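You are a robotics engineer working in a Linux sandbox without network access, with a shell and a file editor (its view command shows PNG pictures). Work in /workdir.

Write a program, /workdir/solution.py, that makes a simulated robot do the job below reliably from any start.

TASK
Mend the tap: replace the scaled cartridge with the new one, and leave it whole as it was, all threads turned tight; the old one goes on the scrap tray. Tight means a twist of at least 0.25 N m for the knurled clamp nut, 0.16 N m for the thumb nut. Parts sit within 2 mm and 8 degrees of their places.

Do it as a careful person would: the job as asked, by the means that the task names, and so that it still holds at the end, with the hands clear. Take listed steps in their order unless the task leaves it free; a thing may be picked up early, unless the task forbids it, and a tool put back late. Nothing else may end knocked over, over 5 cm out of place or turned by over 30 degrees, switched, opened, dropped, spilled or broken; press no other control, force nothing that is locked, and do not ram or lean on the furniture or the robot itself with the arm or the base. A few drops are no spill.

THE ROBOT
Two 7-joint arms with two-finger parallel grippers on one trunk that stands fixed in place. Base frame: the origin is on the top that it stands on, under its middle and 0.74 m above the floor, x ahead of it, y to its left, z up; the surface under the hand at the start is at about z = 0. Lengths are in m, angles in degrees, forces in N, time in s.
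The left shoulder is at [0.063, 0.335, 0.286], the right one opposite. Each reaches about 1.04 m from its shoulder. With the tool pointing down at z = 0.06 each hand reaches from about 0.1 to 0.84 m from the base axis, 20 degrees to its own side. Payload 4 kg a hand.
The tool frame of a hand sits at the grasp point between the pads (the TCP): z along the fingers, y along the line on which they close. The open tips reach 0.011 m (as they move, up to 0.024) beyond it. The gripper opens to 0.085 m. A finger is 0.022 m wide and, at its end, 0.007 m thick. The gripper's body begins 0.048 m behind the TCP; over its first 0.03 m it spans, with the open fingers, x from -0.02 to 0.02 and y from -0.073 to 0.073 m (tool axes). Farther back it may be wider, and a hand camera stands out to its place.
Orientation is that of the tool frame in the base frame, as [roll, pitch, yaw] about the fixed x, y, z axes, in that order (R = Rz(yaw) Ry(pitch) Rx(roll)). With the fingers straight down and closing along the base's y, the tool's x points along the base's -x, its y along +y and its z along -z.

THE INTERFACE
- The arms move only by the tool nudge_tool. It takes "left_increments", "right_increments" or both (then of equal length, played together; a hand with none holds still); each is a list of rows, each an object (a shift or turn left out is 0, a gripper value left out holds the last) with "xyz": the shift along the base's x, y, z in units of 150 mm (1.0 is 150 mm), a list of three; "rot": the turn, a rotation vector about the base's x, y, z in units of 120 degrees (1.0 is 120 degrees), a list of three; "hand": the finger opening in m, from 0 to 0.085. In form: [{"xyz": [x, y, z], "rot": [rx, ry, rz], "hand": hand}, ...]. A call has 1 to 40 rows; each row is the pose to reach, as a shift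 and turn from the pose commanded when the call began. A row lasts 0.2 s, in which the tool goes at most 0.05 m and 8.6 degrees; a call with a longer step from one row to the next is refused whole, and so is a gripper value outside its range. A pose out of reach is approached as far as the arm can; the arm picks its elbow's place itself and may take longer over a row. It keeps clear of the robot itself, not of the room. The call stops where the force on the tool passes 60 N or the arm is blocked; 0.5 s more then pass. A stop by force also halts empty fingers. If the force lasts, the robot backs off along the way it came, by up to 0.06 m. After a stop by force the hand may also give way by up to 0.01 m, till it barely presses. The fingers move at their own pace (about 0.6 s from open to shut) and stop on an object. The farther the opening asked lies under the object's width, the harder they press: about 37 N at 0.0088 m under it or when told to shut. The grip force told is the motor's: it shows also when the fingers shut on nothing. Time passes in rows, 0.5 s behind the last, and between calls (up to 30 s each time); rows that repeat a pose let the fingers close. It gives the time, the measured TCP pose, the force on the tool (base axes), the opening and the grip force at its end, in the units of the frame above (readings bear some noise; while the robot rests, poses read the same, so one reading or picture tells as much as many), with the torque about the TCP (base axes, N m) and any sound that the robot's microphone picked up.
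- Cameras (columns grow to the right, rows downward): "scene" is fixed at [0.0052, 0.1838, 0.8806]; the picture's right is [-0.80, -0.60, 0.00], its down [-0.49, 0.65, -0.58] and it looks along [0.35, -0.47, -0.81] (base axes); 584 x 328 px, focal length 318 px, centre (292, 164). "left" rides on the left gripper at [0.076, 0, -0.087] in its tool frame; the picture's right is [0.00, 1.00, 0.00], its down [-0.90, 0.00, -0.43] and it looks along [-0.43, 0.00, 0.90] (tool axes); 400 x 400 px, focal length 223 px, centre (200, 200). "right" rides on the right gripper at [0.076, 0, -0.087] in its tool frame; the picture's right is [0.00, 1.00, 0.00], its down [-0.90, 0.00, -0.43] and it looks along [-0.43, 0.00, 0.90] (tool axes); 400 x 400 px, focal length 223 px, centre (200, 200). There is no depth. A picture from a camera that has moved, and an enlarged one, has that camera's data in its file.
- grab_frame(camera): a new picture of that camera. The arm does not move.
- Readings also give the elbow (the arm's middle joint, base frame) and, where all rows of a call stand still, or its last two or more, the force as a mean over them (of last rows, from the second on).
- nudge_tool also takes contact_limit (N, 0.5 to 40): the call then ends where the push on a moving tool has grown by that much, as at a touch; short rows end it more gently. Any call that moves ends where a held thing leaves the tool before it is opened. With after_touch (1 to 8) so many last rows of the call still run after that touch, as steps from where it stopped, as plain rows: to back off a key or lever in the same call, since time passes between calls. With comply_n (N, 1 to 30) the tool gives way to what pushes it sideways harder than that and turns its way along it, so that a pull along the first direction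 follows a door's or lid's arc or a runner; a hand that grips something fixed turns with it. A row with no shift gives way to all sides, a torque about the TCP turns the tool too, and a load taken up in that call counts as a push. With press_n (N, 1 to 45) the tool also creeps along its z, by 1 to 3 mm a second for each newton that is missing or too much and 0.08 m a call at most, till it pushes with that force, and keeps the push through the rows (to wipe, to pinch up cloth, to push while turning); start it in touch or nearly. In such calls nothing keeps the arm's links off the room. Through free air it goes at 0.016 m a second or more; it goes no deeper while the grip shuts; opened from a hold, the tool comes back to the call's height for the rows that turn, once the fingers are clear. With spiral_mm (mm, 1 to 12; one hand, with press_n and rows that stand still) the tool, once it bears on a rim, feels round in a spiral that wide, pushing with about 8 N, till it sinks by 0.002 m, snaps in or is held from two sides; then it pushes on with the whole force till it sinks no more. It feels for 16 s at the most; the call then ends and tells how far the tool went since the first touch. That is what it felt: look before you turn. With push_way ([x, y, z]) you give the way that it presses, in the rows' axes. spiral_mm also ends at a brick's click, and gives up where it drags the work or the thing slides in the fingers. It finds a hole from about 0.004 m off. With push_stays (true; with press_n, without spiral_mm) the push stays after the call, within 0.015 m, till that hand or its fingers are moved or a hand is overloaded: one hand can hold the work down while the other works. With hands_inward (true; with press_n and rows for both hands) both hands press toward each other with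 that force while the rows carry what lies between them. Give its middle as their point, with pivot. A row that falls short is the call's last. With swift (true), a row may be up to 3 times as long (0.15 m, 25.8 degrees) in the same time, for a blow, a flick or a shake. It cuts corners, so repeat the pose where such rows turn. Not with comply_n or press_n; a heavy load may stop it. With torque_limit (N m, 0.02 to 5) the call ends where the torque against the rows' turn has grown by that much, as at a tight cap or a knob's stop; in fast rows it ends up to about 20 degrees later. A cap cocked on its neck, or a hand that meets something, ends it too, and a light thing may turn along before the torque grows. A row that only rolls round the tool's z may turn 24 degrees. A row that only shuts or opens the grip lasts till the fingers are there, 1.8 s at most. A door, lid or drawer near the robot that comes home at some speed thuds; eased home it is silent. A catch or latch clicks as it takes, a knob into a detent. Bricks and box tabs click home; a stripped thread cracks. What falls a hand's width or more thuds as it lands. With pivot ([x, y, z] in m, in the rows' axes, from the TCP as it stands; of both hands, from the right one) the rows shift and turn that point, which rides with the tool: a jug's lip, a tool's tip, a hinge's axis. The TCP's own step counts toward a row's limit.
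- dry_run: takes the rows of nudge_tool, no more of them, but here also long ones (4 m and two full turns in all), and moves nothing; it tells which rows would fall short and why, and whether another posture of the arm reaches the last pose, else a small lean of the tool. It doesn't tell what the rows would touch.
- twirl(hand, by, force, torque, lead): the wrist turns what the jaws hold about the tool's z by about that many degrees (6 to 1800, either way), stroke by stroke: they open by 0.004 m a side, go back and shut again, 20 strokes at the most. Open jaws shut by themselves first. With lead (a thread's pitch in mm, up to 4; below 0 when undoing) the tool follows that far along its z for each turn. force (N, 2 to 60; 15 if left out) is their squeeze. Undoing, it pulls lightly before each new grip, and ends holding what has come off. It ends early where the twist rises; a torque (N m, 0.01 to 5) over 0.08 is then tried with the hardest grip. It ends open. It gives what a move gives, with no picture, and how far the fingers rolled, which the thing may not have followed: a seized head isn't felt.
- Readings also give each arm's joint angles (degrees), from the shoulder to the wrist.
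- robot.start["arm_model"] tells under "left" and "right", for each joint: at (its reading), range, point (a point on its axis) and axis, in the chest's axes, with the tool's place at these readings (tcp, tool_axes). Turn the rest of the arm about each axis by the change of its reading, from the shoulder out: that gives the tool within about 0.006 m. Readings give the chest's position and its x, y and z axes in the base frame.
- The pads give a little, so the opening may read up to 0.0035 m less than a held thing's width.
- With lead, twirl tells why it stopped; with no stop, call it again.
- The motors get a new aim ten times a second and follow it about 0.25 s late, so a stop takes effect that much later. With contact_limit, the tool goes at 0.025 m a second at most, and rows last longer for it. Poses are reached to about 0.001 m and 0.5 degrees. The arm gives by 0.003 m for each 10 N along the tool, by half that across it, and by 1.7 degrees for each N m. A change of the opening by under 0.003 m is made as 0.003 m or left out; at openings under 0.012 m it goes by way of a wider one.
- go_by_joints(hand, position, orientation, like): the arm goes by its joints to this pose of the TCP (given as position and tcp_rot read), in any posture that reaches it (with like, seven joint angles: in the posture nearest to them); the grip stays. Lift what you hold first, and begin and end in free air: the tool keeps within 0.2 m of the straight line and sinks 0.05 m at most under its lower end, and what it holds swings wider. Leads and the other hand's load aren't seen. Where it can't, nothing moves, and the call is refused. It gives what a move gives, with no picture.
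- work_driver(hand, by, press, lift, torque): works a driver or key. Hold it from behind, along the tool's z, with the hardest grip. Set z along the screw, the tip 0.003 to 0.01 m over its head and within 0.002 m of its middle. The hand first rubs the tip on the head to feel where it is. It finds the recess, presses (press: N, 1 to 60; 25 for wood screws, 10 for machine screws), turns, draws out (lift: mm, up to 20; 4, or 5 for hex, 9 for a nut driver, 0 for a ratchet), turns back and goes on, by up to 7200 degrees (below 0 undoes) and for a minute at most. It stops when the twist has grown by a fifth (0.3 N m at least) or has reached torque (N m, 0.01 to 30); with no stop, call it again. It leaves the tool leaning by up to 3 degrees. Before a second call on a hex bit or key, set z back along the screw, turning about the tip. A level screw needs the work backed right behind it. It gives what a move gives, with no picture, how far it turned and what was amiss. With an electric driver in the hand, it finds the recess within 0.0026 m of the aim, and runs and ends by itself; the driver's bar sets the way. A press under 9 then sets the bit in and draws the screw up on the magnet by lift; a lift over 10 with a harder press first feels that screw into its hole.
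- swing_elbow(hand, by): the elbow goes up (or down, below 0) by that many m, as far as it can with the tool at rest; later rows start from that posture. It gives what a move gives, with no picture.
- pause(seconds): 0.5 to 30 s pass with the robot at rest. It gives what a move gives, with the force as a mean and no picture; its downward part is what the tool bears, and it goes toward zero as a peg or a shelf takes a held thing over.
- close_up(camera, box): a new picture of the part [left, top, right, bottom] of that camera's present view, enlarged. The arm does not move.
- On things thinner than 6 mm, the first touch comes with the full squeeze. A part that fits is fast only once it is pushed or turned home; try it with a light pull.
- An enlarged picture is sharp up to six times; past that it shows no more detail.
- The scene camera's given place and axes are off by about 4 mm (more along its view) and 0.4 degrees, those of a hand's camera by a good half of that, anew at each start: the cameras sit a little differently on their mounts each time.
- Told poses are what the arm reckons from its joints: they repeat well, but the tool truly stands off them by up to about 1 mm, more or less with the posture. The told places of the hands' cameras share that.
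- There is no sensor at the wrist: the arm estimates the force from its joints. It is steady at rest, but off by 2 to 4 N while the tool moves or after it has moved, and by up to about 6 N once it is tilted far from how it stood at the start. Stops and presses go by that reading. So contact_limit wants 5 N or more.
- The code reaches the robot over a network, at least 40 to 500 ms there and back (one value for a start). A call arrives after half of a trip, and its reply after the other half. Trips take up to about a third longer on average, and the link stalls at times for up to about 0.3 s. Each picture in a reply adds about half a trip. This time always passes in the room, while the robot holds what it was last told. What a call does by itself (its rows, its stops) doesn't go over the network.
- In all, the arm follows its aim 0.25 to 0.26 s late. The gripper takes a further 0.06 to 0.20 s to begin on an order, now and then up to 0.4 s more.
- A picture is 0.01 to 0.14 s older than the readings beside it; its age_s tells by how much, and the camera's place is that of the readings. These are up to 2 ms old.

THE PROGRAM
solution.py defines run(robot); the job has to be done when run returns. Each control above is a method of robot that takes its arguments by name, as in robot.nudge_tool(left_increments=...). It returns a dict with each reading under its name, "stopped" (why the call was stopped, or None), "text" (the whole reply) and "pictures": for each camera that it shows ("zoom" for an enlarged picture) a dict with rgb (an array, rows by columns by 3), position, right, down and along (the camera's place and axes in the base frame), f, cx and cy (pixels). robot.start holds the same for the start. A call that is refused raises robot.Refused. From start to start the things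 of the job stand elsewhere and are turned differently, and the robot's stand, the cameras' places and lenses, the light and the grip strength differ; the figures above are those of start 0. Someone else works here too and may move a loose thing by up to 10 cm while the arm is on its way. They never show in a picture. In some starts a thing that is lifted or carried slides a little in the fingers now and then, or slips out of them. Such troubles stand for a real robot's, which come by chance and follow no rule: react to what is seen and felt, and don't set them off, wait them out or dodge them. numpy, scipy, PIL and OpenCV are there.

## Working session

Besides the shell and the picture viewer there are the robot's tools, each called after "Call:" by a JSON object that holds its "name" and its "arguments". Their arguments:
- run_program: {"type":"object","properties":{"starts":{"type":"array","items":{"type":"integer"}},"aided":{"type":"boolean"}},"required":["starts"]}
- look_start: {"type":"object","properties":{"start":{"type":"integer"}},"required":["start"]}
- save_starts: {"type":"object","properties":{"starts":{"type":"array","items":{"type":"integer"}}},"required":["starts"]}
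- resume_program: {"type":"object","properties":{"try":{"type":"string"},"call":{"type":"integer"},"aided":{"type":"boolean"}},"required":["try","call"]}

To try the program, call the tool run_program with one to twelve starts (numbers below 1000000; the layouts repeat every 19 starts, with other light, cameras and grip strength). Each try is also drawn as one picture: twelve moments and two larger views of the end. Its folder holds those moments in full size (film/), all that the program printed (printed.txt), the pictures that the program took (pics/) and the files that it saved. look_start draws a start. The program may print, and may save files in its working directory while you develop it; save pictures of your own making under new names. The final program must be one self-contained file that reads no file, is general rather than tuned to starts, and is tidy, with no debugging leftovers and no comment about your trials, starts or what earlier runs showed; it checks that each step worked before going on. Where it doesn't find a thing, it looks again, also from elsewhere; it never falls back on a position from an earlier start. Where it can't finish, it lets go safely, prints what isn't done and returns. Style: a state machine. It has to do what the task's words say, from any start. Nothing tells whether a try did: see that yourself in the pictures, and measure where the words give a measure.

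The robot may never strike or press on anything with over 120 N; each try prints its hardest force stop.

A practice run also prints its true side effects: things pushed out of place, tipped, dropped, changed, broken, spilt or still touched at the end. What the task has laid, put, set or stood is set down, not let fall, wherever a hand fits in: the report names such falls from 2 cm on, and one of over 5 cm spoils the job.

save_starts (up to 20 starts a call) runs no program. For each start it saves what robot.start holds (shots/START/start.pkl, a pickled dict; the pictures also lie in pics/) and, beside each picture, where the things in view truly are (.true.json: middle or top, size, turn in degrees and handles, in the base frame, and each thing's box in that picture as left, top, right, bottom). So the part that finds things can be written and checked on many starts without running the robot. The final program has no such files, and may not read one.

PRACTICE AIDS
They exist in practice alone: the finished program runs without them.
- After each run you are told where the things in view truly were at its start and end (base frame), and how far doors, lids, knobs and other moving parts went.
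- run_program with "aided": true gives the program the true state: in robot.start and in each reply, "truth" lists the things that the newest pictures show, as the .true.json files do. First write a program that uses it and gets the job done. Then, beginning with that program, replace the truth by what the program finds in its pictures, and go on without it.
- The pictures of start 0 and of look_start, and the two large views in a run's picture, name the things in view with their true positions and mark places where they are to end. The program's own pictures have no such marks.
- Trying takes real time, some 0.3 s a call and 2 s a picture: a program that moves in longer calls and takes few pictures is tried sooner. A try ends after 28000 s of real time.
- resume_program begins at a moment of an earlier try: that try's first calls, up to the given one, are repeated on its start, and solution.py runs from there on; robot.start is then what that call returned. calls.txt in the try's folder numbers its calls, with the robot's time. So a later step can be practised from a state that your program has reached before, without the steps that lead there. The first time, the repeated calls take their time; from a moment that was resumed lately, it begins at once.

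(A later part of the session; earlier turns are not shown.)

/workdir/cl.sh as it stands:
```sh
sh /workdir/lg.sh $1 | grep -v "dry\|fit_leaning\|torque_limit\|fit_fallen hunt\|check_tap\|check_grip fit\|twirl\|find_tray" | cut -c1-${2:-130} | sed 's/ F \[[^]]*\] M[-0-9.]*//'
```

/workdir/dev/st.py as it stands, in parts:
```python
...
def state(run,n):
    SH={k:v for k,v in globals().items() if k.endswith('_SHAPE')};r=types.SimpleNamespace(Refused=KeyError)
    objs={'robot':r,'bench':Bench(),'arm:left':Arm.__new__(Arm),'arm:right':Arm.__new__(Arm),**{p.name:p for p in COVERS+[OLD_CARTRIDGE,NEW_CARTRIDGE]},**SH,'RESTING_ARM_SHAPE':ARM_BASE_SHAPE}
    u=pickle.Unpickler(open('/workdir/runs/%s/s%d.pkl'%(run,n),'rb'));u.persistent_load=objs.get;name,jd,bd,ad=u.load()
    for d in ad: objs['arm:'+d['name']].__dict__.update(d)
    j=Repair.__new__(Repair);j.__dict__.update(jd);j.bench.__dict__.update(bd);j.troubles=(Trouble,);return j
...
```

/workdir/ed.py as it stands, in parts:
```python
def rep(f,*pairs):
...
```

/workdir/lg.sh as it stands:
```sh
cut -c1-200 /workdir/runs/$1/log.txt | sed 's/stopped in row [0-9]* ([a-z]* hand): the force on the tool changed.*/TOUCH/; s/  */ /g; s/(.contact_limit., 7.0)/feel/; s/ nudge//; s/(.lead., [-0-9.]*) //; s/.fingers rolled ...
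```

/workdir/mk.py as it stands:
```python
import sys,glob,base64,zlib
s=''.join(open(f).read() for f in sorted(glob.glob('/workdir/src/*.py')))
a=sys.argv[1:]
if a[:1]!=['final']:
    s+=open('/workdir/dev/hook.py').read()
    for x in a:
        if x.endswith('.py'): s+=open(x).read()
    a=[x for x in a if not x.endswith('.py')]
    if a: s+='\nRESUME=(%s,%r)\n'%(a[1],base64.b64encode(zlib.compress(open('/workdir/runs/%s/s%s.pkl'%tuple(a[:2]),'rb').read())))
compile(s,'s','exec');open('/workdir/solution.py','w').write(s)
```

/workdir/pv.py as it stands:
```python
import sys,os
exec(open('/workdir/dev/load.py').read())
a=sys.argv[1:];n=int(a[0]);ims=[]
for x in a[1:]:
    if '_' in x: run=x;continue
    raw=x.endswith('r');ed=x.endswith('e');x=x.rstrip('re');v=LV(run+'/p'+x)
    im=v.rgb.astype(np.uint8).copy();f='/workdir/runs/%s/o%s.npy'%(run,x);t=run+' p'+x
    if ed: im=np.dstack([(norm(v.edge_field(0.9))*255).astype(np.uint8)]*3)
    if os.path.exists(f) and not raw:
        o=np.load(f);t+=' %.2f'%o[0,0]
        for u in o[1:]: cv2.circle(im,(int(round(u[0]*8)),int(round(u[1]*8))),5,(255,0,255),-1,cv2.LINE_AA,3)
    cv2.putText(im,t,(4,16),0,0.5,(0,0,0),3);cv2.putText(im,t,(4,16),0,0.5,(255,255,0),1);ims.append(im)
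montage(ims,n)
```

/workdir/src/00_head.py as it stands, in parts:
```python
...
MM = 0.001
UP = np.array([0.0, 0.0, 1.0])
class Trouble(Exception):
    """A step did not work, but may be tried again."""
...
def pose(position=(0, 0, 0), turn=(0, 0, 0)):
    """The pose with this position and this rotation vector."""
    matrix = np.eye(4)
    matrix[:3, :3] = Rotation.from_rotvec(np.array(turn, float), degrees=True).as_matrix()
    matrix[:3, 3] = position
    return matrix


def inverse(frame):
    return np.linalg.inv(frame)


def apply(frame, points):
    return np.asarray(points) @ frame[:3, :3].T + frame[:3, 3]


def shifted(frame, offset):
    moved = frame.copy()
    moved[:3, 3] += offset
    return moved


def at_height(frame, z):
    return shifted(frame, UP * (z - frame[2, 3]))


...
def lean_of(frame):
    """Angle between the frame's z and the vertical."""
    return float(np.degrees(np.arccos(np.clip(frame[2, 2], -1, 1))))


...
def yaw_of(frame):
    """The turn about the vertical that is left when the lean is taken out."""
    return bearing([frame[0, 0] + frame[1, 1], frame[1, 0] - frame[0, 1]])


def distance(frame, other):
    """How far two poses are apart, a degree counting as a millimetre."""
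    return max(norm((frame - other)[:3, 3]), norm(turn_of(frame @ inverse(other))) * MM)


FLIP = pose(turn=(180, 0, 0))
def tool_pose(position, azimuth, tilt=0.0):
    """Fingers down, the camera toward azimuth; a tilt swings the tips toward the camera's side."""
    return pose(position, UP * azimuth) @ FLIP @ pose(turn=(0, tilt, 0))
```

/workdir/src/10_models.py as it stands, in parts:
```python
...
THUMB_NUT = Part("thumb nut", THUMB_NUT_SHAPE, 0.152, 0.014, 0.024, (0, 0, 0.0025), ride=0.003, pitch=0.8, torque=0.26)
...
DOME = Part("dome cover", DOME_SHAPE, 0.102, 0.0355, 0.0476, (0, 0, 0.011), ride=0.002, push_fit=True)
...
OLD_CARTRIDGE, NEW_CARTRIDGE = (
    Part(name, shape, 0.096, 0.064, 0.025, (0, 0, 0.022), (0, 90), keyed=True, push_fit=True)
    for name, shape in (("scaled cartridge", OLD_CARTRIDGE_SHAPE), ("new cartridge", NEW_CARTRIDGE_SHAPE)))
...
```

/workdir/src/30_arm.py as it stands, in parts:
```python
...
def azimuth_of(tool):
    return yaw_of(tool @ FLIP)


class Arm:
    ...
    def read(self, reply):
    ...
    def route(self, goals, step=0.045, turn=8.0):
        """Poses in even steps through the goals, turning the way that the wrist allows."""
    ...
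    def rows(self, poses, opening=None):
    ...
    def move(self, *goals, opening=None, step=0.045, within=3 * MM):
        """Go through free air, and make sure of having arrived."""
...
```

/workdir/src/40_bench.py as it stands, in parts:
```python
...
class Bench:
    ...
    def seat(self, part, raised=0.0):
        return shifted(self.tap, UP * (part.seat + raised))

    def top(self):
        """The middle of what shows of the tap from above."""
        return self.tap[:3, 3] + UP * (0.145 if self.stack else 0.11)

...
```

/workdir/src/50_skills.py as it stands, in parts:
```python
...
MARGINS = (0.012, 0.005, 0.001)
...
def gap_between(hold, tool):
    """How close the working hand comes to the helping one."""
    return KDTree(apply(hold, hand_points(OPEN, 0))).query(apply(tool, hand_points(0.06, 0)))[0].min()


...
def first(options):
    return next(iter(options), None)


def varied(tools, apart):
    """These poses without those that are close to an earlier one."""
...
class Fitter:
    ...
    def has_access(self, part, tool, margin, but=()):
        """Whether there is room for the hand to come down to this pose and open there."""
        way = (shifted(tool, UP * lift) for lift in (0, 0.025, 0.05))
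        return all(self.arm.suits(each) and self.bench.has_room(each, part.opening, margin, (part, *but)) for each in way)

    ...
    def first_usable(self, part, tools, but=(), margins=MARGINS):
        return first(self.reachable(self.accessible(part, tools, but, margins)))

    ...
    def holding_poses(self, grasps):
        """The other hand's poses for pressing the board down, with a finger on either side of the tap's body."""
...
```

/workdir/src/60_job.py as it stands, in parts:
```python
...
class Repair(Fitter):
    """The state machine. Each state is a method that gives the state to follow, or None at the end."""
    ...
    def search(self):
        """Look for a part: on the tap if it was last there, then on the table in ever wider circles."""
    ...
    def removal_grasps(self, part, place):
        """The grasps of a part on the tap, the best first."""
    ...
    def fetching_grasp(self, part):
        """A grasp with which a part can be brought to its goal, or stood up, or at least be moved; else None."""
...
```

```bash
cd /workdir && python mk.py 036_start38 314; grep -n "^== \|DROP\|REFUSED\|TROUBLE" runs/036_start42/log.txt | tail -32; grep -n "^== \|DROP\|REFUSED\|TROUBLE" runs/036_start39/log.txt | tail -42
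```

```text
154:== #361 t640 set_on clamp nut
161:== #376 t661 fasten clamp nut
169:== #401 t791 fetch dome cover
173:== #413 t805 set_on dome cover
182:== #430 t829 fasten dome cover
186:== #445 t851 fetch lever
187:== #445 t851 pull_out lever
188:!! TROUBLE the hand cannot get at it
189:== #445 t851 recover lever
190:== #447 t855 search lever
204:== #462 t887 fetch lever
205:== #462 t887 pull_out lever
206:!! TROUBLE the hand cannot get at it
207:== #462 t887 recover lever
208:== #464 t898 search lever
236:== #509 t1021 fetch lever
237:== #509 t1021 pull_out lever
238:!! TROUBLE the hand cannot get at it
239:== #509 t1021 recover lever
240:== #510 t1025 search lever
274:== #561 t1162 fetch lever
275:== #561 t1162 pull_out lever
276:!! TROUBLE the hand cannot get at it
277:== #561 t1162 recover lever
278:== #562 t1167 search lever
292:== #577 t1198 fetch lever
293:== #577 t1198 pull_out lever
294:!! TROUBLE the hand cannot get at it
295:== #577 t1198 recover lever
296:== #579 t1209 search lever
318:== #618 t1312 fetch lever
319:== #618 t1312 give_up lever
483:== #726 t1219 take_off dome cover
489:== #738 t1239 put_down dome cover
496:== #749 t1255 take_off clamp nut
506:== #791 t1361 put_down clamp nut
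513:== #803 t1379 take_off scaled cartridge
522:== #829 t1416 put_down scaled cartridge
533:== #845 t1432 fetch new cartridge
537:== #857 t1444 set_on new cartridge
538:DROP new cartridge 0 0.123 [174.9  34.  123.5] y-67.4 l0.4
539:!! TROUBLE forced slip
540:== #860 t1446 recover new cartridge
541:== #861 t1447 search new cartridge
549:== #870 t1460 fetch new cartridge
550:== #870 t1460 pull_out new cartridge
554:== #882 t1494 search new cartridge
570:== #915 t1569 fetch new cartridge
571:== #915 t1569 pull_out new cartridge
572:!! TROUBLE the hand cannot get at it
573:== #915 t1569 recover new cartridge
574:== #916 t1573 search new cartridge
596:== #955 t1660 fetch new cartridge
597:== #955 t1660 pull_out new cartridge
598:!! TROUBLE the hand cannot get at it
599:== #955 t1660 recover new cartridge
600:== #956 t1664 search new cartridge
608:== #965 t1677 fetch new cartridge
609:== #965 t1677 pull_out new cartridge
610:!! TROUBLE the hand cannot get at it
611:== #965 t1677 recover new cartridge
612:== #966 t1687 search new cartridge
634:== #1005 t1774 fetch new cartridge
635:== #1005 t1774 pull_out new cartridge
636:!! TROUBLE the hand cannot get at it
637:== #1005 t1774 recover new cartridge
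638:== #1006 t1778 search new cartridge
660:== #1045 t1865 fetch new cartridge
661:== #1045 t1865 pull_out new cartridge
662:!! TROUBLE the hand cannot get at it
663:== #1045 t1865 recover new cartridge
664:== #1046 t1869 search new cartridge
672:== #1055 t1882 fetch new cartridge
673:== #1055 t1882 give_up new cartridge
```

Call:
{"name": "resume_program", "arguments": {"try": "036_start38", "call": 314, "aided": true}}

```text
start 38: the program ran to its end; ended at 1321 s after 341 calls; force stops 0; side effects: none; picture: runs/038_start38/film.png
truly, at the start (base frame, m): new cartridge middle [0.266, 0.008, 0.036], turned -88.0 degrees; tap lever middle [0.27, -0.14, 0.149], turned -90.0 degrees; dome cover middle [0.308, -0.14, 0.12], turned -90.0 degrees; thumb nut middle [0.308, -0.14, 0.159], turned -90.0 degrees; scrap tray middle [0.248, -0.362, 0.014], turned -21.0 degrees; mixer tap leaflet middle [0.561, -0.24, 0.133], turned -91.0 degrees; spare mixer tap middle [0.29, -0.14, 0.058], turned -90.0 degrees; yellow whale t-shirt middle [0.604, -0.547, 0.033], its own corners (two of the hem, then the upper outer ends) [[0.692, -0.512, 0.013], [0.61, -0.507, 0.002], [0.527, -0.479, 0.004], [0.639, -0.639, 0.001]], the middle of its top edge [0.523, -0.585, 0.006], 21% lying open; blue spares tray middle [0.267, 0.028, 0.006], turned -88.0 degrees
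truly, at the end (base frame, m): tap lever middle [0.273, -0.138, 0.149], turned -88.0 degrees; dome cover middle [0.31, -0.136, 0.12], turned 85.0 degrees; thumb nut middle [0.31, -0.136, 0.159], turned 62.0 degrees; scaled cartridge middle [0.251, -0.362, 0.036], turned -139.0 degrees; scrap tray middle [0.248, -0.362, 0.014], turned -21.0 degrees
The tap is mended.
```

```bash
cd /workdir && sh cl.sh 038_start38 150 | head -50; python mk.py 036_start42 430
```

```text
== #314 t0 search new cartridge
 measure fit p[3, 4] 0.05 [ 305.4 -139.2 99.5] y-176.9 l2.0 0.8s
== #324 t604 take_off new cartridge
 #329 l feel [ 286.5 -136.7 142.9] w40.8 
 #330 l [ 286.6 -136.8 143.3] w24.8 
 #331 l feel [ 286.5 -136.4 153.1] w24.8 
== #333 t633 set_on new cartridge
== #333 t633 put_down new cartridge
 grip [30.25 0. 14.74] pitch -92.8 spin 176.5 -> [28.75 -0.26 16.1 ] pitch -92.6 spin 177.5 None
 #338 l feel [384.1 -18.6 40.3] w24.8 
 #339 l feel [385.9 -20.2 31.6] w24.8 TOUCH
 check_place fit p[6] 0.19 [386.4 -39.5 15.8] y89.3 l90.0 0.3s
== #345 t650 search new cartridge
 look_round hunt p[7] 0.33 [385.7 -43.8 15.7] y92.1 l90.0 2.8s
 fit_fallen fit p[8, 9] 0.21 [384.8 -43.7 16.2] y78.4 l90.0 0.7s
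== #354 t665 fetch new cartridge
 check_place fit p[10] 0.57 [386.4 -43.8 19.3] y88.5 l102.9 0.3s
 #364 l feel [384.6 -4.8 26.7] w40.8 
 #365 l [384.7 -4.7 26.8] w24.8 
== #366 t692 set_on new cartridge
== #366 t692 put_down new cartridge
 grip [-26.79 0. 29.55] pitch 66.0 spin -4.0 -> [-26.84 -0.56 29.51] pitch 66.0 spin -0.6 None
 #371 l feel [369.1 224.2 43.6] w24.8 
 #372 l feel [369. 224.6 36.2] w24.8 TOUCH
 check_place fit p[12] 0.61 [371.2 240.9 -1. ] y80.3 l0.1 0.3s
== #377 t709 fetch new cartridge
 check_place fit p[13] 0.60 [370.5 240. -1. ] y81.8 l0.1 0.3s
 #389 l feel [370.2 240.2 44.9] w40.5 
 #390 l [370.1 240.3 44.9] w24.3 
== #391 t726 set_on new cartridge
 grip [ 0.24 0. 45.88] pitch 0.4 spin 98.5 -> [ 0.73 -0.51 44.81] pitch 0.5 spin 99.9 None
 #404 l feel [ 309.5 -136.8 140.9] w24.3 TOUCH
 #405 l ('press_n', 15) [ 309.6 -136.9 140.9] w24.3 
== #407 t750 fasten new cartridge
 measure fit p[17, 18] 0.60 [ 309.2 -135.6 95.9] y-177.6 l0.6 0.8s
== #413 t759 fetch clamp nut
 check_place fit p[19] 0.56 [307.5 -45.6 35.7] y30.5 l179.7 0.2s
 #423 l feel [308.2 -38.3 36.7] w56.4 
 #424 l [308.4 -38.2 36.9] w40.5 
== #425 t781 set_on clamp nut
== #425 t781 put_down clamp nut
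 grip [-5.84 0. 4.78] pitch 150.0 spin 93.8 -> [-5.24 -0.42 4.84] pitch 150.3 spin 93.8 None
 #430 l feel [368.7 225.7 34.7] w40.5 
 #431 l feel [368.5 225.6 27.8] w40.5 TOUCH
 #436 l go_by ('position', [0.7038590216279672, 0.10633294148853373, 0.6293957450175285]) ('orientation', [-105.0, -1.2722218725854067e-14, -109.53827
 #437 l go_by ('position', [0.7038590216279672, 0.10633294148853373, 0.6293957450175285]) ('orientation', [-105.0, -1.2722218725854067e-14, -109.53827
 #438 l go_by ('position', [0.4221189608849774, 0.2063141634379975, 0.4]) ('orientation', [180.0, 0.0, -19.53827010185071]) ('like', [0, 15, 0, 80, 0,
 check_place fit p[21] 0.57 [374. 226.2 20.2] y176.7 l90.1 0.1s
== #441 t819 fetch clamp nut
 check_place fit p[22] 0.72 [373.6 225.5 20.2] y177.1 l90.1 0.1s
```

Call:
{"name": "resume_program", "arguments": {"try": "036_start42", "call": 430, "aided": true}}

```text
start 42: the program ran to its end; ended at 1159 s after 149 calls; force stops 0; side effects: none; picture: runs/039_start42/film.png
truly, at the start (base frame, m): new cartridge middle [0.237, 0.369, 0.036], turned -90.0 degrees; tap lever middle [0.22, 0.21, 0.149], turned -90.0 degrees; dome cover middle [0.258, 0.21, 0.12], turned -90.0 degrees; thumb nut middle [0.258, 0.21, 0.159], turned -90.0 degrees; scrap tray middle [0.182, 0.01, 0.014], turned -161.0 degrees; folded blue t-shirt middle [0.544, 0.594, 0.03], turned 91.0 degrees; folded grey t-shirt middle [0.548, 0.601, 0.01], turned 89.0 degrees; mixer tap leaflet middle [0.563, 0.219, 0.133], turned -84.0 degrees; spare mixer tap middle [0.24, 0.21, 0.058], turned -90.0 degrees; yellow whale t-shirt middle [0.554, -0.197, 0.033], its own corners (two of the hem, then the upper outer ends) [[0.642, -0.162, 0.013],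 [0.56, -0.157, 0.002], [0.477, -0.129, 0.004], [0.589, -0.289, 0.001]], the middle of its top edge [0.473, -0.235, 0.006], 21% lying open; blue spares tray middle [0.238, 0.389, 0.006], turned -90.0 degrees
truly, at the end (base frame, m): tap lever middle [0.221, 0.211, 0.149], turned -91.0 degrees; dome cover middle [0.258, 0.21, 0.12], turned -51.0 degrees; thumb nut middle [0.258, 0.21, 0.159], turned 177.0 degrees; scaled cartridge middle [0.185, 0.008, 0.036], turned -50.0 degrees; scrap tray middle [0.182, 0.01, 0.014], turned -161.0 degrees; blue spares tray middle [0.238, 0.389, 0.006], turned -90.0 degrees
#508 fetch (thumb nut): it is not where it was
The tap is mended.
```

```bash
cd /workdir && sh cl.sh 039_start42 150 | head -60; python mk.py 036_start39 861
```

```text
== #430 t0 fasten dome cover
 #435 r feel [257.8 211.1 161.7] w21.7 
 #436 r ('press_n', 45) [258.1 211.3 161.4] w20.5 
 measure fit p[1, 2] 0.43 [257.8 210.8 102.2] y-179.9 l0.4 0.7s
== #445 t851 fetch lever
== #445 t851 pull_out lever
 #452 r feel [328.1 180.2 55.3] w51.2 
 #453 r [328.5 180.2 55.5] w37.5 
 #457 r feel [ 331.7 -127.4 25.4] w36.9 TOUCH
== #459 t878 search lever
 look_round hunt p[3] 0.49 [ 329.7 -130.4 3.4] y-76.7 l10.0 4.4s
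 fit_fallen fit p[4, 5] 0.56 [ 330. -130.6 3.4] y-77.1 l10.0 0.6s
== #468 t894 fetch lever
 check_place fit p[6] 0.54 [ 330. -130.3 3.4] y-77.0 l10.0 0.3s
 #480 r feel [ 337.4 -163.6 25.7] w34.4 
 #481 r [ 338.3 -163.5 27.1] w18.9 
== #482 t915 set_on lever
 grip [34.23 0. 23.62] pitch -10.1 spin 180.0 -> [33.6 0.42 24.01] pitch -9.2 spin 179.8 None
 #495 r feel [227.8 210.6 166.9] w18.9 
== #497 t935 fasten lever
 measure fit p[10, 11] 0.57 [257.8 211. 138.4] y179.1 l2.2 1.4s
== #503 t943 fetch thumb nut
 check_place fit p[12] 0.00 [354.6 38.2 0. ] y-78.0 l0.2 0.1s
!! TROUBLE it is not where it was
== #508 t949 recover thumb nut
== #510 t952 search thumb nut
 look_round hunt p[13] 0.54 [377.3 4.1 0. ] y3.5 l0.0 0.7s
 fit_fallen fit p[14, 15] 0.51 [377.7 4.2 -0.6] y3.9 l0.0 0.1s
== #519 t964 fetch thumb nut
 check_place fit p[16] 0.42 [377.9 4.4 -0.6] y3.9 l0.0 0.1s
 #529 r feel [378.1 4.4 26.8] w40.3 
 #530 r [378.2 4.3 26.6] w24.8 
== #531 t978 set_on thumb nut
 grip [-0.05 0. 27.25] pitch -0.2 spin -43.1 -> [ 0.3 0.07 26.68] pitch -0.4 spin -43.1 None
 #544 r feel [257.8 211. 181.7] w24.8 TOUCH
== #546 t994 fasten thumb nut
 #549 r feel [257.6 211. 182.2] w40.0 
 #560 r [257.1 210.9 179.3] w24.8 
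 measure fit p[20, 21] 0.47 [257.9 210.7 151.3] y180.0 l0.2 0.6s
== #569 t1142 inspect 
 check_place fit p[23] 0.48 [185.8 8.8 3. ] y-139.5 l0.1 0.2s
END cpu 25
```

Call:
{"name": "resume_program", "arguments": {"try": "036_start39", "call": 861, "aided": true}}

```text
start 39: the program ran to its end; ended at 2028 s after 375 calls; force stops 0; side effects: none; picture: runs/040_start39/film.png
truly, at the start (base frame, m): new cartridge middle [0.171, 0.06, 0.036], turned -93.0 degrees; tap lever middle [0.171, -0.09, 0.149], turned -90.0 degrees; dome cover middle [0.208, -0.09, 0.12], turned -90.0 degrees; thumb nut middle [0.208, -0.09, 0.159], turned -90.0 degrees; scrap tray middle [0.185, -0.251, 0.014], turned 84.0 degrees; mixer tap leaflet middle [0.475, -0.115, 0.133], turned -103.0 degrees; yellow whale t-shirt middle [0.504, -0.497, 0.033], its own corners (two of the hem, then the upper outer ends) [[0.593, -0.462, 0.013], [0.51, -0.457, 0.002], [0.427, -0.429, 0.004], [0.54, -0.589, 0.001]], the middle of its top edge [0.423, -0.535, 0.006], 21% lying open
truly, at the end (base frame, m): new cartridge middle [0.207, -0.089, 0.128], turned -91.0 degrees; tap lever middle [0.171, -0.088, 0.147], turned -91.0 degrees; dome cover middle [0.209, -0.089, 0.12], turned 155.0 degrees; thumb nut middle [0.251, -0.03, 0.037], turned 123.0 degrees; scaled cartridge middle [0.24, -0.253, 0.036], turned 29.0 degrees; scrap tray middle [0.236, -0.248, 0.014], turned 84.0 degrees
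#1084 pull_out (thumb nut): the hand cannot get at it
#1126 fetch (thumb nut): the fingers met something on their way down
#1147 fetch (thumb nut): the fingers met something on their way down
#1171 fetch (thumb nut): the fingers met something on their way down
#1196 fetch (thumb nut): the fingers met something on their way down
#1221 fetch (thumb nut): the fingers met something on their way down
Not done: fit the thumb nut
```

```bash
cd /workdir && sh cl.sh 040_start39 150 | sed -n '1,30p;85,190p'; grep -n "DROP\|PLAN" runs/036_start39/log.txt
```

```text
== #861 t0 search new cartridge
 look_round hunt p[1] 0.44 [183.1 32.8 19.7] y-29.4 l90.0 2.2s
 fit_fallen fit p[2, 3] 0.51 [183.1 32.5 15.6] y155.8 l90.0 0.5s
== #870 t1459 fetch new cartridge
== #870 t1459 pull_out new cartridge
 #877 l feel [211.1 17.9 25.2] w76.5 
 #878 l [210.7 17.7 25.3] w64.5 
 #882 l feel [284.6 179.7 21.4] w64.5 TOUCH
== #884 t1490 search new cartridge
 look_round hunt p[4] 0.41 [269.9 217.7 15.7] y-109.6 l90.0 2.2s
 fit_fallen fit p[5, 6] 0.28 [266.6 214.5 16.3] y-157.5 l90.0 0.5s
== #893 t1502 fetch new cartridge
 check_place fit p[7] 0.52 [267.2 219.3 12.1] y-152.8 l90.7 0.2s
 #901 l feel [254.9 183.8 28.2] w41.7 
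 #902 l [254.9 183.8 28.2] w24.9 
== #903 t1520 set_on new cartridge
== #903 t1520 put_down new cartridge
 grip [-24.48 0. 32.67] pitch 60.7 spin -44.1 -> [-24.67 0.15 33.91] pitch 60.3 spin -44.3 None
 #908 l feel [301.9 267.2 45.4] w24.9 
 #909 l feel [301.2 266.5 37.7] w24.9 TOUCH
 check_place fit p[9] 0.52 [305.3 249.8 -0.9] y-131.0 l0.4 0.2s
== #914 t1534 fetch new cartridge
 check_place fit p[10] 0.58 [304.5 250.9 -0.9] y-128.8 l0.4 0.2s
 #929 l feel [303.9 248.2 46.8] w41.1 
 #930 l [303.9 248.4 46.8] w24.9 
== #931 t1554 set_on new cartridge
 grip [-5.87 0. 47.41] pitch 10.4 spin 150.3 -> [-5.5 0.17 47.48] pitch 10.2 spin 151.7 None
 #944 l feel [206.5 -90.1 142.6] w24.9 
 #945 l ('press_n', 15) [206.6 -90.1 142.5] w24.9 
== #947 t1573 fasten new cartridge
== #1137 t1892 fetch thumb nut
 check_place fit p[48] 0.45 [250.7 -29.6 28.7] y-6.0 l0.0 0.1s
 #1147 l feel [250.8 -30.2 67.5] w40.5 TOUCH
!! TROUBLE the fingers met something on their way down
== #1147 t1901 recover thumb nut
== #1149 t1904 search thumb nut
 look_round hunt p[49] 0.50 [250.7 -29.6 30. ] y3.5 l0.0 0.6s
 fit_fallen fit p[50, 51] 0.51 [250.7 -29.7 28.8] y-2.0 l0.0 0.1s
== #1158 t1917 fetch thumb nut
 check_place fit p[52] 0.46 [250.8 -29.8 28.8] y-5.9 l0.0 0.1s
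 #1171 l feel [251. -30.2 67.9] w40.5 TOUCH
!! TROUBLE the fingers met something on their way down
== #1171 t1934 recover thumb nut
== #1173 t1936 search thumb nut
 look_round hunt p[53] 0.48 [250.7 -29.8 30. ] y-0.0 l0.0 0.6s
 fit_fallen fit p[54, 55] 0.54 [250.5 -30.2 28.8] y-2.1 l0.0 0.1s
== #1182 t1949 fetch thumb nut
 check_place fit p[56] 0.46 [250.7 -29.6 28.8] y-6.2 l0.0 0.1s
 #1196 l feel [250.4 -30. 67.6] w40.5 TOUCH
!! TROUBLE the fingers met something on their way down
== #1196 t1967 recover thumb nut
== #1198 t1970 search thumb nut
 look_round hunt p[57] 0.49 [250.8 -29.5 30. ] y-0.0 l0.0 0.6s
 fit_fallen fit p[58, 59] 0.53 [250.4 -30.1 28.6] y4.4 l0.0 0.1s
== #1207 t1983 fetch thumb nut
 check_place fit p[60] 0.44 [250.8 -29.7 28.6] y4.4 l0.0 0.1s
 #1221 l feel [250.7 -30. 67.6] w39.6 TOUCH
!! TROUBLE the fingers met something on their way down
== #1221 t2001 recover thumb nut
== #1223 t2004 search thumb nut
 look_round hunt p[61] 0.51 [250.8 -29.7 30. ] y1.8 l0.0 0.6s
 fit_fallen fit p[62, 63] 0.52 [250.7 -30. 28.7] y2.3 l0.0 0.1s
== #1232 t2017 give_up thumb nut
END cpu 73
1:PLAN [('set_on', 'lever'), ('set_on', 'new cartridge'), ('put_down', 'thumb nut')]
35:DROP thumb nut 0 0.205 [237.3 -50.1 204.8] y25.3 l0.0
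538:DROP new cartridge 0 0.123 [174.9  34.  123.5] y-67.4 l0.4
```

View /workdir/runs/040_start39/film.png

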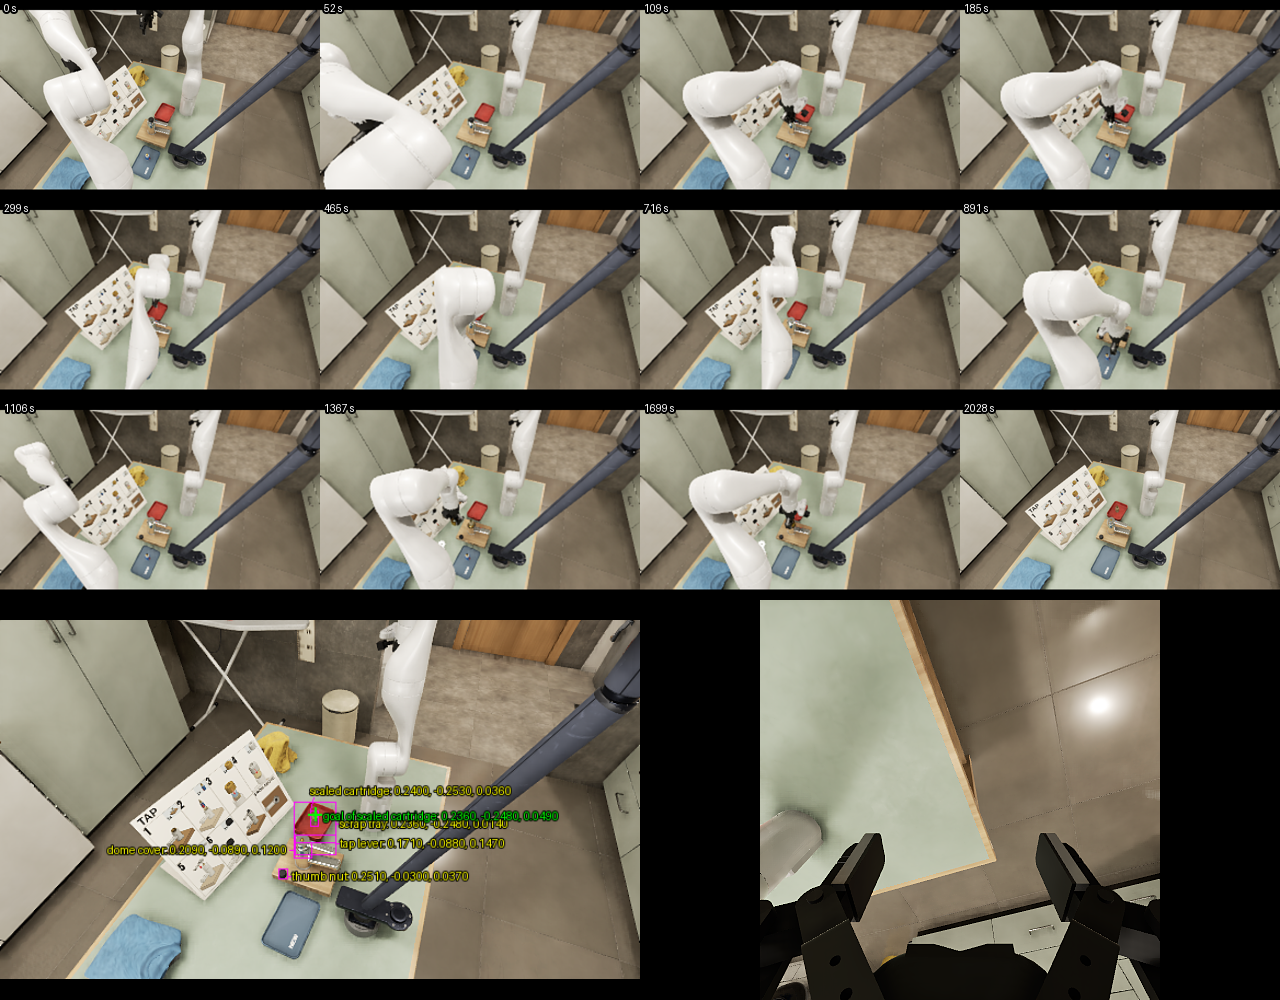

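```bash
cd /workdir && sh lg.sh 040_start39 | grep -n "" | sed -n '/#1084/,/#1149/p' | cut -c1-170 | grep -v "fit_leaning\|fit_fallen hunt"; cat dev/st.py; grep -n "^ *112[4-7]\b\|^ *114[5-8]\b" runs/040_start39/calls.txt | cut -c1-400; ls runs/040_start39 | head -5; ls runs/040_start39/film
```

```text
100:== #1084 t1822 fetch thumb nut
101:== #1084 t1822 pull_out thumb nut
102:!! TROUBLE the hand cannot get at it
103:== #1084 t1822 recover thumb nut
104:== #1085 t1824 search thumb nut
105: look_round hunt p[34] 0.28 [ 356.6 -292.9 12.1] y-105.3 l90.0 0.5s
107: fit_fallen fit p[35, 36] 0.30 [ 372.5 -295.7 12.4] y-103.9 l90.0 0.1s
113: fit_fallen fit p[37, 38] 0.09 [ 360.5 -318.2 13.1] y76.7 l90.0 0.1s
118: look_round hunt p[39] 0.14 [ 203.2 -180.5 12.1] y100.4 l90.0 0.7s
119: look_round hunt p[40] 0.11 [ 416.5 -513.3 12.1] y-7.1 l90.0 0.6s
120: look_round hunt p[41] 0.51 [251.2 -30.1 30. ] y5.3 l0.0 0.5s
122: fit_fallen fit p[42, 43] 0.52 [250.5 -30. 28.8] y0.2 l0.0 0.1s
127:== #1115 t1862 fetch thumb nut
128: check_place fit p[44] 0.46 [250.6 -29.7 28.8] y-7.9 l0.0 0.1s
129: #1126 l feel [250. -29.7 67.5] F [-1.1 1.3 1.9] M-0.07 w40.5 TOUCH
130:!! TROUBLE the fingers met something on their way down
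131:== #1126 t1876 recover thumb nut
132:== #1128 t1879 search thumb nut
133: look_round hunt p[45] 0.52 [251. -30. 30.] y-1.8 l0.0 0.6s
135: fit_fallen fit p[46, 47] 0.53 [250.6 -29.9 28.7] y-1.9 l0.0 0.1s
140:== #1137 t1892 fetch thumb nut
141: check_place fit p[48] 0.45 [250.7 -29.6 28.7] y-6.0 l0.0 0.1s
142: #1147 l feel [250.8 -30.2 67.5] F [-1.2 -0.6 -0.3] M0.03 w40.5 TOUCH
143:!! TROUBLE the fingers met something on their way down
144:== #1147 t1901 recover thumb nut
145:== #1149 t1904 search thumb nut
import io,types
def state(run,n):
    SH={k:v for k,v in globals().items() if k.endswith('_SHAPE')};r=types.SimpleNamespace(Refused=KeyError)
    objs={'robot':r,'bench':Bench(),'arm:left':Arm.__new__(Arm),'arm:right':Arm.__new__(Arm),**{p.name:p for p in COVERS+[OLD_CARTRIDGE,NEW_CARTRIDGE]},**SH,'RESTING_ARM_SHAPE':ARM_BASE_SHAPE}
    u=pickle.Unpickler(open('/workdir/runs/%s/s%d.pkl'%(run,n),'rb'));u.persistent_load=objs.get;name,jd,bd,ad=u.load()
    for d in ad: objs['arm:'+d['name']].__dict__.update(d)
    j=Repair.__new__(Repair);j.__dict__.update(jd);j.bench.__dict__.update(bd);j.troubles=(Trouble,);return j
Arm.can_go=lambda *a:True
1124:1124 1873.3 s nudge_tool
1125:1125 1874.0 s nudge_tool
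1126:1126 1876.1 s nudge_tool
1127:1127 1876.9 s nudge_tool
1145:1145 1897.9 s dry_run
1146:1146 1899.0 s nudge_tool
1147:1147 1901.1 s nudge_tool
1148:1148 1901.9 s nudge_tool
calls.txt
film
film.png
log.txt
o1.npy
00_0s.png
01_52s.png
02_109s.png
03_185s.png
04_299s.png
05_465s.png
06_716s.png
07_891s.png
08_1106s.png
09_1367s.png
10_1699s.png
11_2028s.png
```

```bash
cd /workdir && cat dev/load.py | head -30; cat > /tmp/a.py <<'E'
exec(open('/workdir/dev/load.py').read()); exec(open('/workdir/dev/st.py').read())
for n in (1115,1137,1158,1182,1207):
    j=state('040_start39',n)
    t=j.fetching_grasp(THUMB_NUT)
    print(n,(t[:3,3]*1000).round(1),azimuth_of(t),lean_of(t@FLIP),[j.has_access(THUMB_NUT,t,m) for m in MARGINS])
    for part in j.bench.stack:
        p=apply(inverse(shifted(t,UP*0.011))@j.bench.seat(part),part.shape.points)
        k=np.hypot(p[:,0],p[:,1]).argmin(); print('   ',part.name,(p[k]*1000).round(1))
print(j.bench.tap[:3,3],yaw_of(j.bench.tap))
E
python /tmp/a.py
```

```text
import glob,pickle,sys,json
from PIL import Image
exec(compile(''.join(open(f).read() for f in sorted(glob.glob('/workdir/src/*.py'))),'src','exec'))
np.set_printoptions(precision=4,suppress=True,linewidth=200)
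def LV(f,corr=None):
    d=pickle.load(open((glob.glob('/workdir/runs/'+f+'.pkl')+glob.glob('/workdir/runs/'+f.replace('/','*/')+'.pkl'))[0],'rb'))
    T=np.eye(4);T[:3,:3]=d['R'];T[:3,3]=d['p']
    v=View(d,d.get('corr',np.eye(4)) if corr is None else corr,T,d['w']);v.truth={t['name']:t for t in d.get('truth') or []};return v
def montage(ims,n,out='/workdir/v/a.png'):
    h=max(i.shape[0] for i in ims);w=max(i.shape[1] for i in ims)
    W=np.zeros((h*((len(ims)+n-1)//n),w*n,3),np.uint8)
    for k,i in enumerate(ims):
        if i.ndim==2: i=np.dstack([i]*3)
        W[(k//n)*h:(k//n)*h+i.shape[0],(k%n)*w:(k%n)*w+i.shape[1]]=np.clip(i,0,255)
    Image.fromarray(W).save(out)
def overlay(v,shape,T,z=1.5,text=''):
    im=cv2.resize(v.rgb,None,fx=z,fy=z,interpolation=cv2.INTER_CUBIC).clip(0,255).astype(np.uint8)
    P,N=seen_outline(v,shape,T)
    for u in (v.project(P)+0.5)*z-0.5: cv2.circle(im,(int(round(u[0]*8)),int(round(u[1]*8))),7,(255,0,255),-1,cv2.LINE_AA,3)
    cv2.putText(im,text,(4,16),0,0.5,(0,0,0),3);cv2.putText(im,text,(4,16),0,0.5,(255,255,0),1)
    return im
def desc(T): return '%s yaw %.1f lean %.1f'%((T[:3,3]/MM).round(2),yaw_of(T),lean_of(T))
1115 [250.5 -30.   55.6] 37.17356214669357 0.0 [False, False, True]
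    new cartridge [-56.8  18.3 -29.9]
    clamp nut [-49.7  15.4 -40.9]
    dome cover [-46.3  14.9 -34.9]
    lever [-50.3  16.  -70.9]
1137 [250.6 -29.9  55.6] 37.188103307633114 0.0 [False, False, True]
    new cartridge [-56.9  18.2 -29.9]
    clamp nut [-49.8  15.3 -40.9]
    dome cover [-46.5  14.9 -34.9]
    lever [-50.4  16.  -70.9]
1158 [250.7 -29.7  55.6] 37.21312979787923 0.0 [False, False, True]
    new cartridge [-57.1  18.4 -29.9]
    clamp nut [-50.   15.5 -40.9]
    dome cover [-46.7  15.  -34.9]
    lever [-50.6  16.2 -70.9]
1182 [250.5 -30.2  55.6] 37.158862223034724 0.0 [False, False, True]
    new cartridge [-56.7  18.1 -29.9]
    clamp nut [-49.5  15.2 -40.9]
    dome cover [-46.2  14.8 -34.9]
    lever [-50.1  15.9 -70.9]
1207 [250.4 -30.1  55.6] 37.14545191111539 0.0 [False, False, True]
    new cartridge [-56.6  18.3 -29.9]
    clamp nut [-49.4  15.4 -40.9]
    dome cover [-46.1  14.9 -34.9]
    lever [-50.1  16.  -70.9]
[ 0.2087 -0.0888 -0.0004] 179.57622813955027
```

```bash
cd /workdir && python pv.py 3 040_start39 41 42 43 44 45 48
```

```text
(no output)
```

View /workdir/v/a.png

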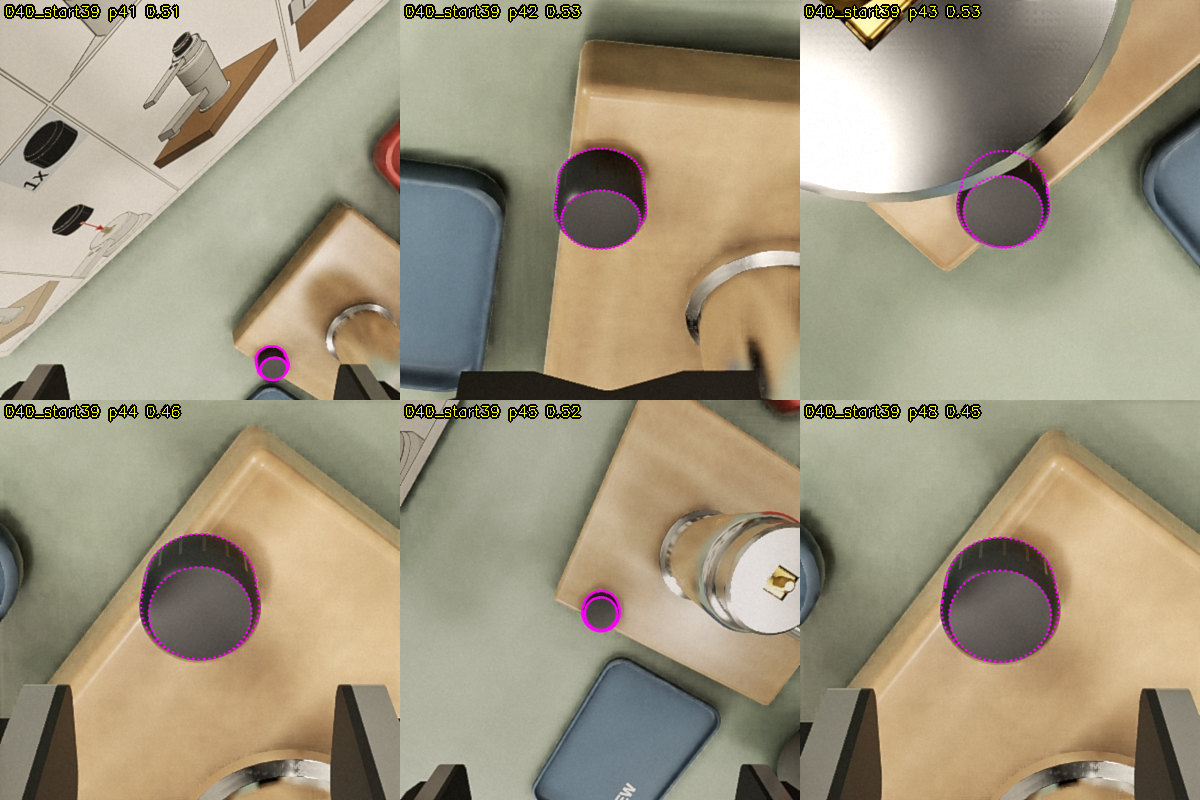

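```bash
cd /workdir && grep -n "#1126\|#1147" runs/040_start39/log.txt; cat > dev/probe.py <<'E'

def run(robot):
    j = Repair(robot); a = j.arm
    j.bench.tap = pose((0.2083, -0.0897, 0), UP * 180)
    for p, az in (((0.2505, -0.031), 37), ((0.2505, -0.031), 54), ((0.2083+0.0, -0.0897+0.066), 90), ((0.2083+0.045, -0.0897+0.045), 45), ((0.2083+0.075*0.5, -0.0897+0.075*0.866), 90)):
        t = tool_pose((*p, 0.056), az)
        a.move(at_height(t, 0.25), opening=0.04); a.move(at_height(t, 0.17))
        r = robot.nudge_tool(**a.rows(a.route([t], 4 * MM)), contact_limit=7); a.read(r)
        print(p, az, np.array(r['left_position']) * 1000, r['left_contact_force'], r['left_moment'], r['stopped'])
        if r['stopped']:
            r = robot.nudge_tool(**a.rows([a.tool] * 5), press_n=10, push_way=[0, 0, -1]); a.read(r)
            F, M = a.tool[:3, :3].T @ r['left_contact_force'], a.tool[:3, :3].T @ r['left_moment']
            print('   ', np.array(r['left_position']) * 1000, F, M, np.cross(F, M) / (F @ F) * 1000, apply(inverse(a.tool), j.bench.top()) * 1000)
        a.move(at_height(t, 0.25))
E
python mk.py dev/probe.py
```

```text
129:  #1126 l nudge ('contact_limit', 7.0) [250.  -29.7  67.5] F [-1.1  1.3  1.9] M-0.07 w40.5  stopped in row 7 (left hand): the force on the tool changed by as much 
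131:== #1126 t1876 recover thumb nut
142:  #1147 l nudge ('contact_limit', 7.0) [250.8 -30.2  67.5] F [-1.2 -0.6 -0.3] M0.03 w40.5  stopped in row 7 (left hand): the force on the tool changed by as much 
144:== #1147 t1901 recover thumb nut
```

Call:
{"name": "run_program", "arguments": {"starts": [39], "aided": true}}

```text
start 39: the program ran to its end; ended at 63 s after 26 calls; force stops 0; side effects: none; picture: runs/041_start39/film.png
truly, at the start (base frame, m): new cartridge middle [0.171, 0.06, 0.036], turned -93.0 degrees; tap lever middle [0.171, -0.09, 0.149], turned -90.0 degrees; dome cover middle [0.208, -0.09, 0.12], turned -90.0 degrees; thumb nut middle [0.208, -0.09, 0.159], turned -90.0 degrees; scrap tray middle [0.185, -0.251, 0.014], turned 84.0 degrees; mixer tap leaflet middle [0.475, -0.115, 0.133], turned -103.0 degrees; yellow whale t-shirt middle [0.504, -0.497, 0.033], its own corners (two of the hem, then the upper outer ends) [[0.593, -0.462, 0.013], [0.51, -0.457, 0.002], [0.427, -0.429, 0.004], [0.54, -0.589, 0.001]], the middle of its top edge [0.423, -0.535, 0.006], 21% lying open
truly, at the end (base frame, m): scrap tray middle [0.185, -0.251, 0.014], turned 84.0 degrees; spare mixer tap middle [0.191, -0.09, 0.058], turned -90.0 degrees; blue spares tray middle [0.174, 0.08, 0.006], turned -93.0 degrees; mixer tap leaflet middle [0.475, -0.115, 0.133], turned -103.0 degrees; yellow whale t-shirt middle [0.504, -0.497, 0.033], its own corners (two of the hem, then the upper outer ends) [[0.593, -0.462, 0.013], [0.51, -0.457, 0.002], [0.427, -0.429, 0.004], [0.54, -0.589, 0.001]], the middle of its top edge [0.423, -0.535, 0.006], 21% lying open
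(0.2505, -0.031) 37 [250.9 -31.2  68. ] [0.0, 1.4, 1.9] [-0.19, -0.01, -0.07] stopped in row 28 (left hand): the force on the tool changed by as much as was asked; the commanded pose now lies on the row's line, as far along as the tool got
    [250.8 -32.6  67.4] [-1.3  -2.16 -9.11] [-0.26 -0.31  0.14] [-34.67  28.26  -1.77] [-69.14  21.19 -76.54]
(0.2505, -0.031) 54 [250.6 -31.3  55.3] [-1.4, 0.3, 1.3] [-0.02, -0.14, 0.04] None
(0.2083, -0.0237) 90 [208.2 -24.1  67.6] [-0.3, 2.6, 4.2] [-0.34, -0.07, -0.03] stopped in row 29 (left hand): the force on the tool changed by as much as was asked; the commanded pose now lies on the row's line, as far along as the tool got
    [208.8 -25.3  67.1] [ 1.92 -0.6  -8.34] [-0.16 -0.53  0.03] [-60.27  17.28 -15.15] [-66.02  -0.39 -76.53]
(0.2533, -0.044700000000000004) 45 [253.  -45.8  81.5] [-0.5, -0.2, 2.3] [0.18, 0.03, -0.06] stopped in row 25 (left hand): the force on the tool changed by as much as was asked; the commanded pose now lies on the row's line, as far along as the tool got
    [252.6 -46.8  80.4] [-0.73 -1.69 -9.01] [ 0.01 -0.33  0.06] [-36.61  -0.39   3.03] [-62.33  -0.54 -63.96]
(0.24580000000000002, -0.024750000000000008) 90 [246.3 -25.3  56.4] [-0.1, -0.3, 1.2] [0.08, 0.05, 0.03] None
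```

```bash
cd /workdir && cat ed.py && cat > /tmp/h.py <<'E'
exec(open('/workdir/dev/load.py').read()); exec(open('/workdir/dev/st.py').read())
import re,os
for run in sorted(glob.glob('/workdir/runs/03[36]_*')):
    L=open(run+'/log.txt').read(); run=os.path.basename(run); out=[]
    for part in (DOME,OLD_CARTRIDGE):
        m=re.search(r'== #(\d+) t\d+ take_off '+part.name,L)
        if not m: continue
        j=state(run,int(m.group(1))); j.part=part
        t=j.first_usable(part,j.removal_grasps(part,j.bench.seat(part)),['tap'])
        h=first(j.holding_poses([t]))
        out.append('%4.0f %3.0f hold %s'%(azimuth_of(t),lean_of(t@FLIP),'None' if h is None else '%4.0f gap %.0f'%(azimuth_of(h),gap_between(h,t)*1000)))
    print(run,*out,sep=' | ')
E
python /tmp/h.py > /tmp/h0.txt; python - <<'E'
from ed import rep
rep('40','''               ((0.04, -0.025, -0.125), (0.1, 0.025, -0.075))]''','''               ((-0.054, -0.03, -0.125), (-0.04, 0.03, -0.083)), ((0.04, -0.025, -0.125), (0.1, 0.025, -0.075))]''')
rep('50','''        self.steadying = False

    # ---- getting about''','''        self.steadying = False
        self.obstructed = []  # the poses on whose way the open hand has met something

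    # ---- getting about''',
'''        return (tool for tool in islice(varied(tools, 4 * MM), most) if''','''        tools = (tool for tool in tools if all(distance(tool, other) > 0.015 for other in self.obstructed))
        return (tool for tool in islice(varied(tools, 4 * MM), most) if''',
'''            raise Trouble("the fingers met something on their way down")''','''            self.obstructed.append(tool)
            raise Trouble("the hand met something on its way down")
        self.obstructed = []''')
E
python /tmp/h.py > /tmp/h1.txt; paste /tmp/h0.txt /tmp/h1.txt | cut -c1-170
```

```text
def rep(f,*pairs):
    import glob
    f=glob.glob('/workdir/src/%s*'%f)[0] if '/' not in f else f
    s=open(f).read()
    for a,b in zip(pairs[::2],pairs[1::2]):
        if isinstance(a,tuple):
            i=s.index(a[0]);j=s.index(a[1],i) if a[1] else len(s);s=s[:i]+b+s[j:]
        else:
            assert s.count(a)==1,(s.count(a),a);s=s.replace(a,b)
    open(f,'w').write(s)
033_start100 |  155   0 hold  -40 gap 16 |  155   0 hold  -40 gap 16	
033_start101 |  150   0 hold  -40 gap 19 |  -50  20 hold  -59 gap 21	
033_start102 | -150   0 hold   50 gap 12 | -150   0 hold   50 gap 13	
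033_start103 |  147   0 hold  -50 gap 14 |  147   0 hold  -50 gap 15	
033_start104 |  155   0 hold  -40 gap 16 |  155   0 hold  -40 gap 16	
033_start105 |  155   0 hold  -40 gap 16 |  155   0 hold  -39 gap 17	
033_start106 |  150   0 hold  -40 gap 19 |  150   0 hold  -50 gap 12	
033_start107 |  147   0 hold  -50 gap 14 |  -53  10 hold  -50 gap 25	
033_start108 |  155   0 hold  -40 gap 16 |  155   0 hold  -40 gap 16	
033_start109 |  155   0 hold  -30 gap 13 |  -65   0 hold  -60 gap 9	
033_start110 |  154   0 hold  -40 gap 16 |  155   0 hold  -40 gap 16	
033_start111 |  146   0 hold  -50 gap 15 |  -54  10 hold  -49 gap 24	
036_start38 |  157   0 hold  -39 gap 14 |  -43  10 hold  -59 gap 18	
036_start39 |  149   0 hold  -40 gap 20 |  149   0 hold  -40 gap 20	
036_start40 | -158   0 hold   15 gap 21 | -158   0 hold   15 gap 22	
036_start41 | -150   0 hold   49 gap 13 | -150   0 hold   50 gap 13	
036_start42 |   70   0 hold   70 gap 6 |   70  10 hold   71 gap 25	
036_start44 |  150   0 hold  -40 gap 19 |  -50  20 hold  -60 gap 20	
036_start46 |  147   0 hold  -50 gap 14 |  147   0 hold  -50 gap 14	
036_start49 |  150   0 hold  -30 gap 16 |  150   0 hold  -50 gap 12	
036_start55 |  149   0 hold  -50 gap 13 |  149   0 hold  -50 gap 13	
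036_start56 |  157   0 hold  -40 gap 14 |  -43  10 hold  -60 gap 18	Traceback (most recent call last):
  File "/tmp/h.py", line 9, in <module>
    t=j.first_usable(part,j.removal_grasps(part,j.bench.seat(part)),['tap'])
  File "src", line 1268, in first_usable
  File "src", line 1043, in first
  File "src", line 1261, in <genexpr>
  File "src", line 1049, in varied
  File "src", line 1260, in <genexpr>
AttributeError: 'Repair' object has no attribute 'obstructed'
```

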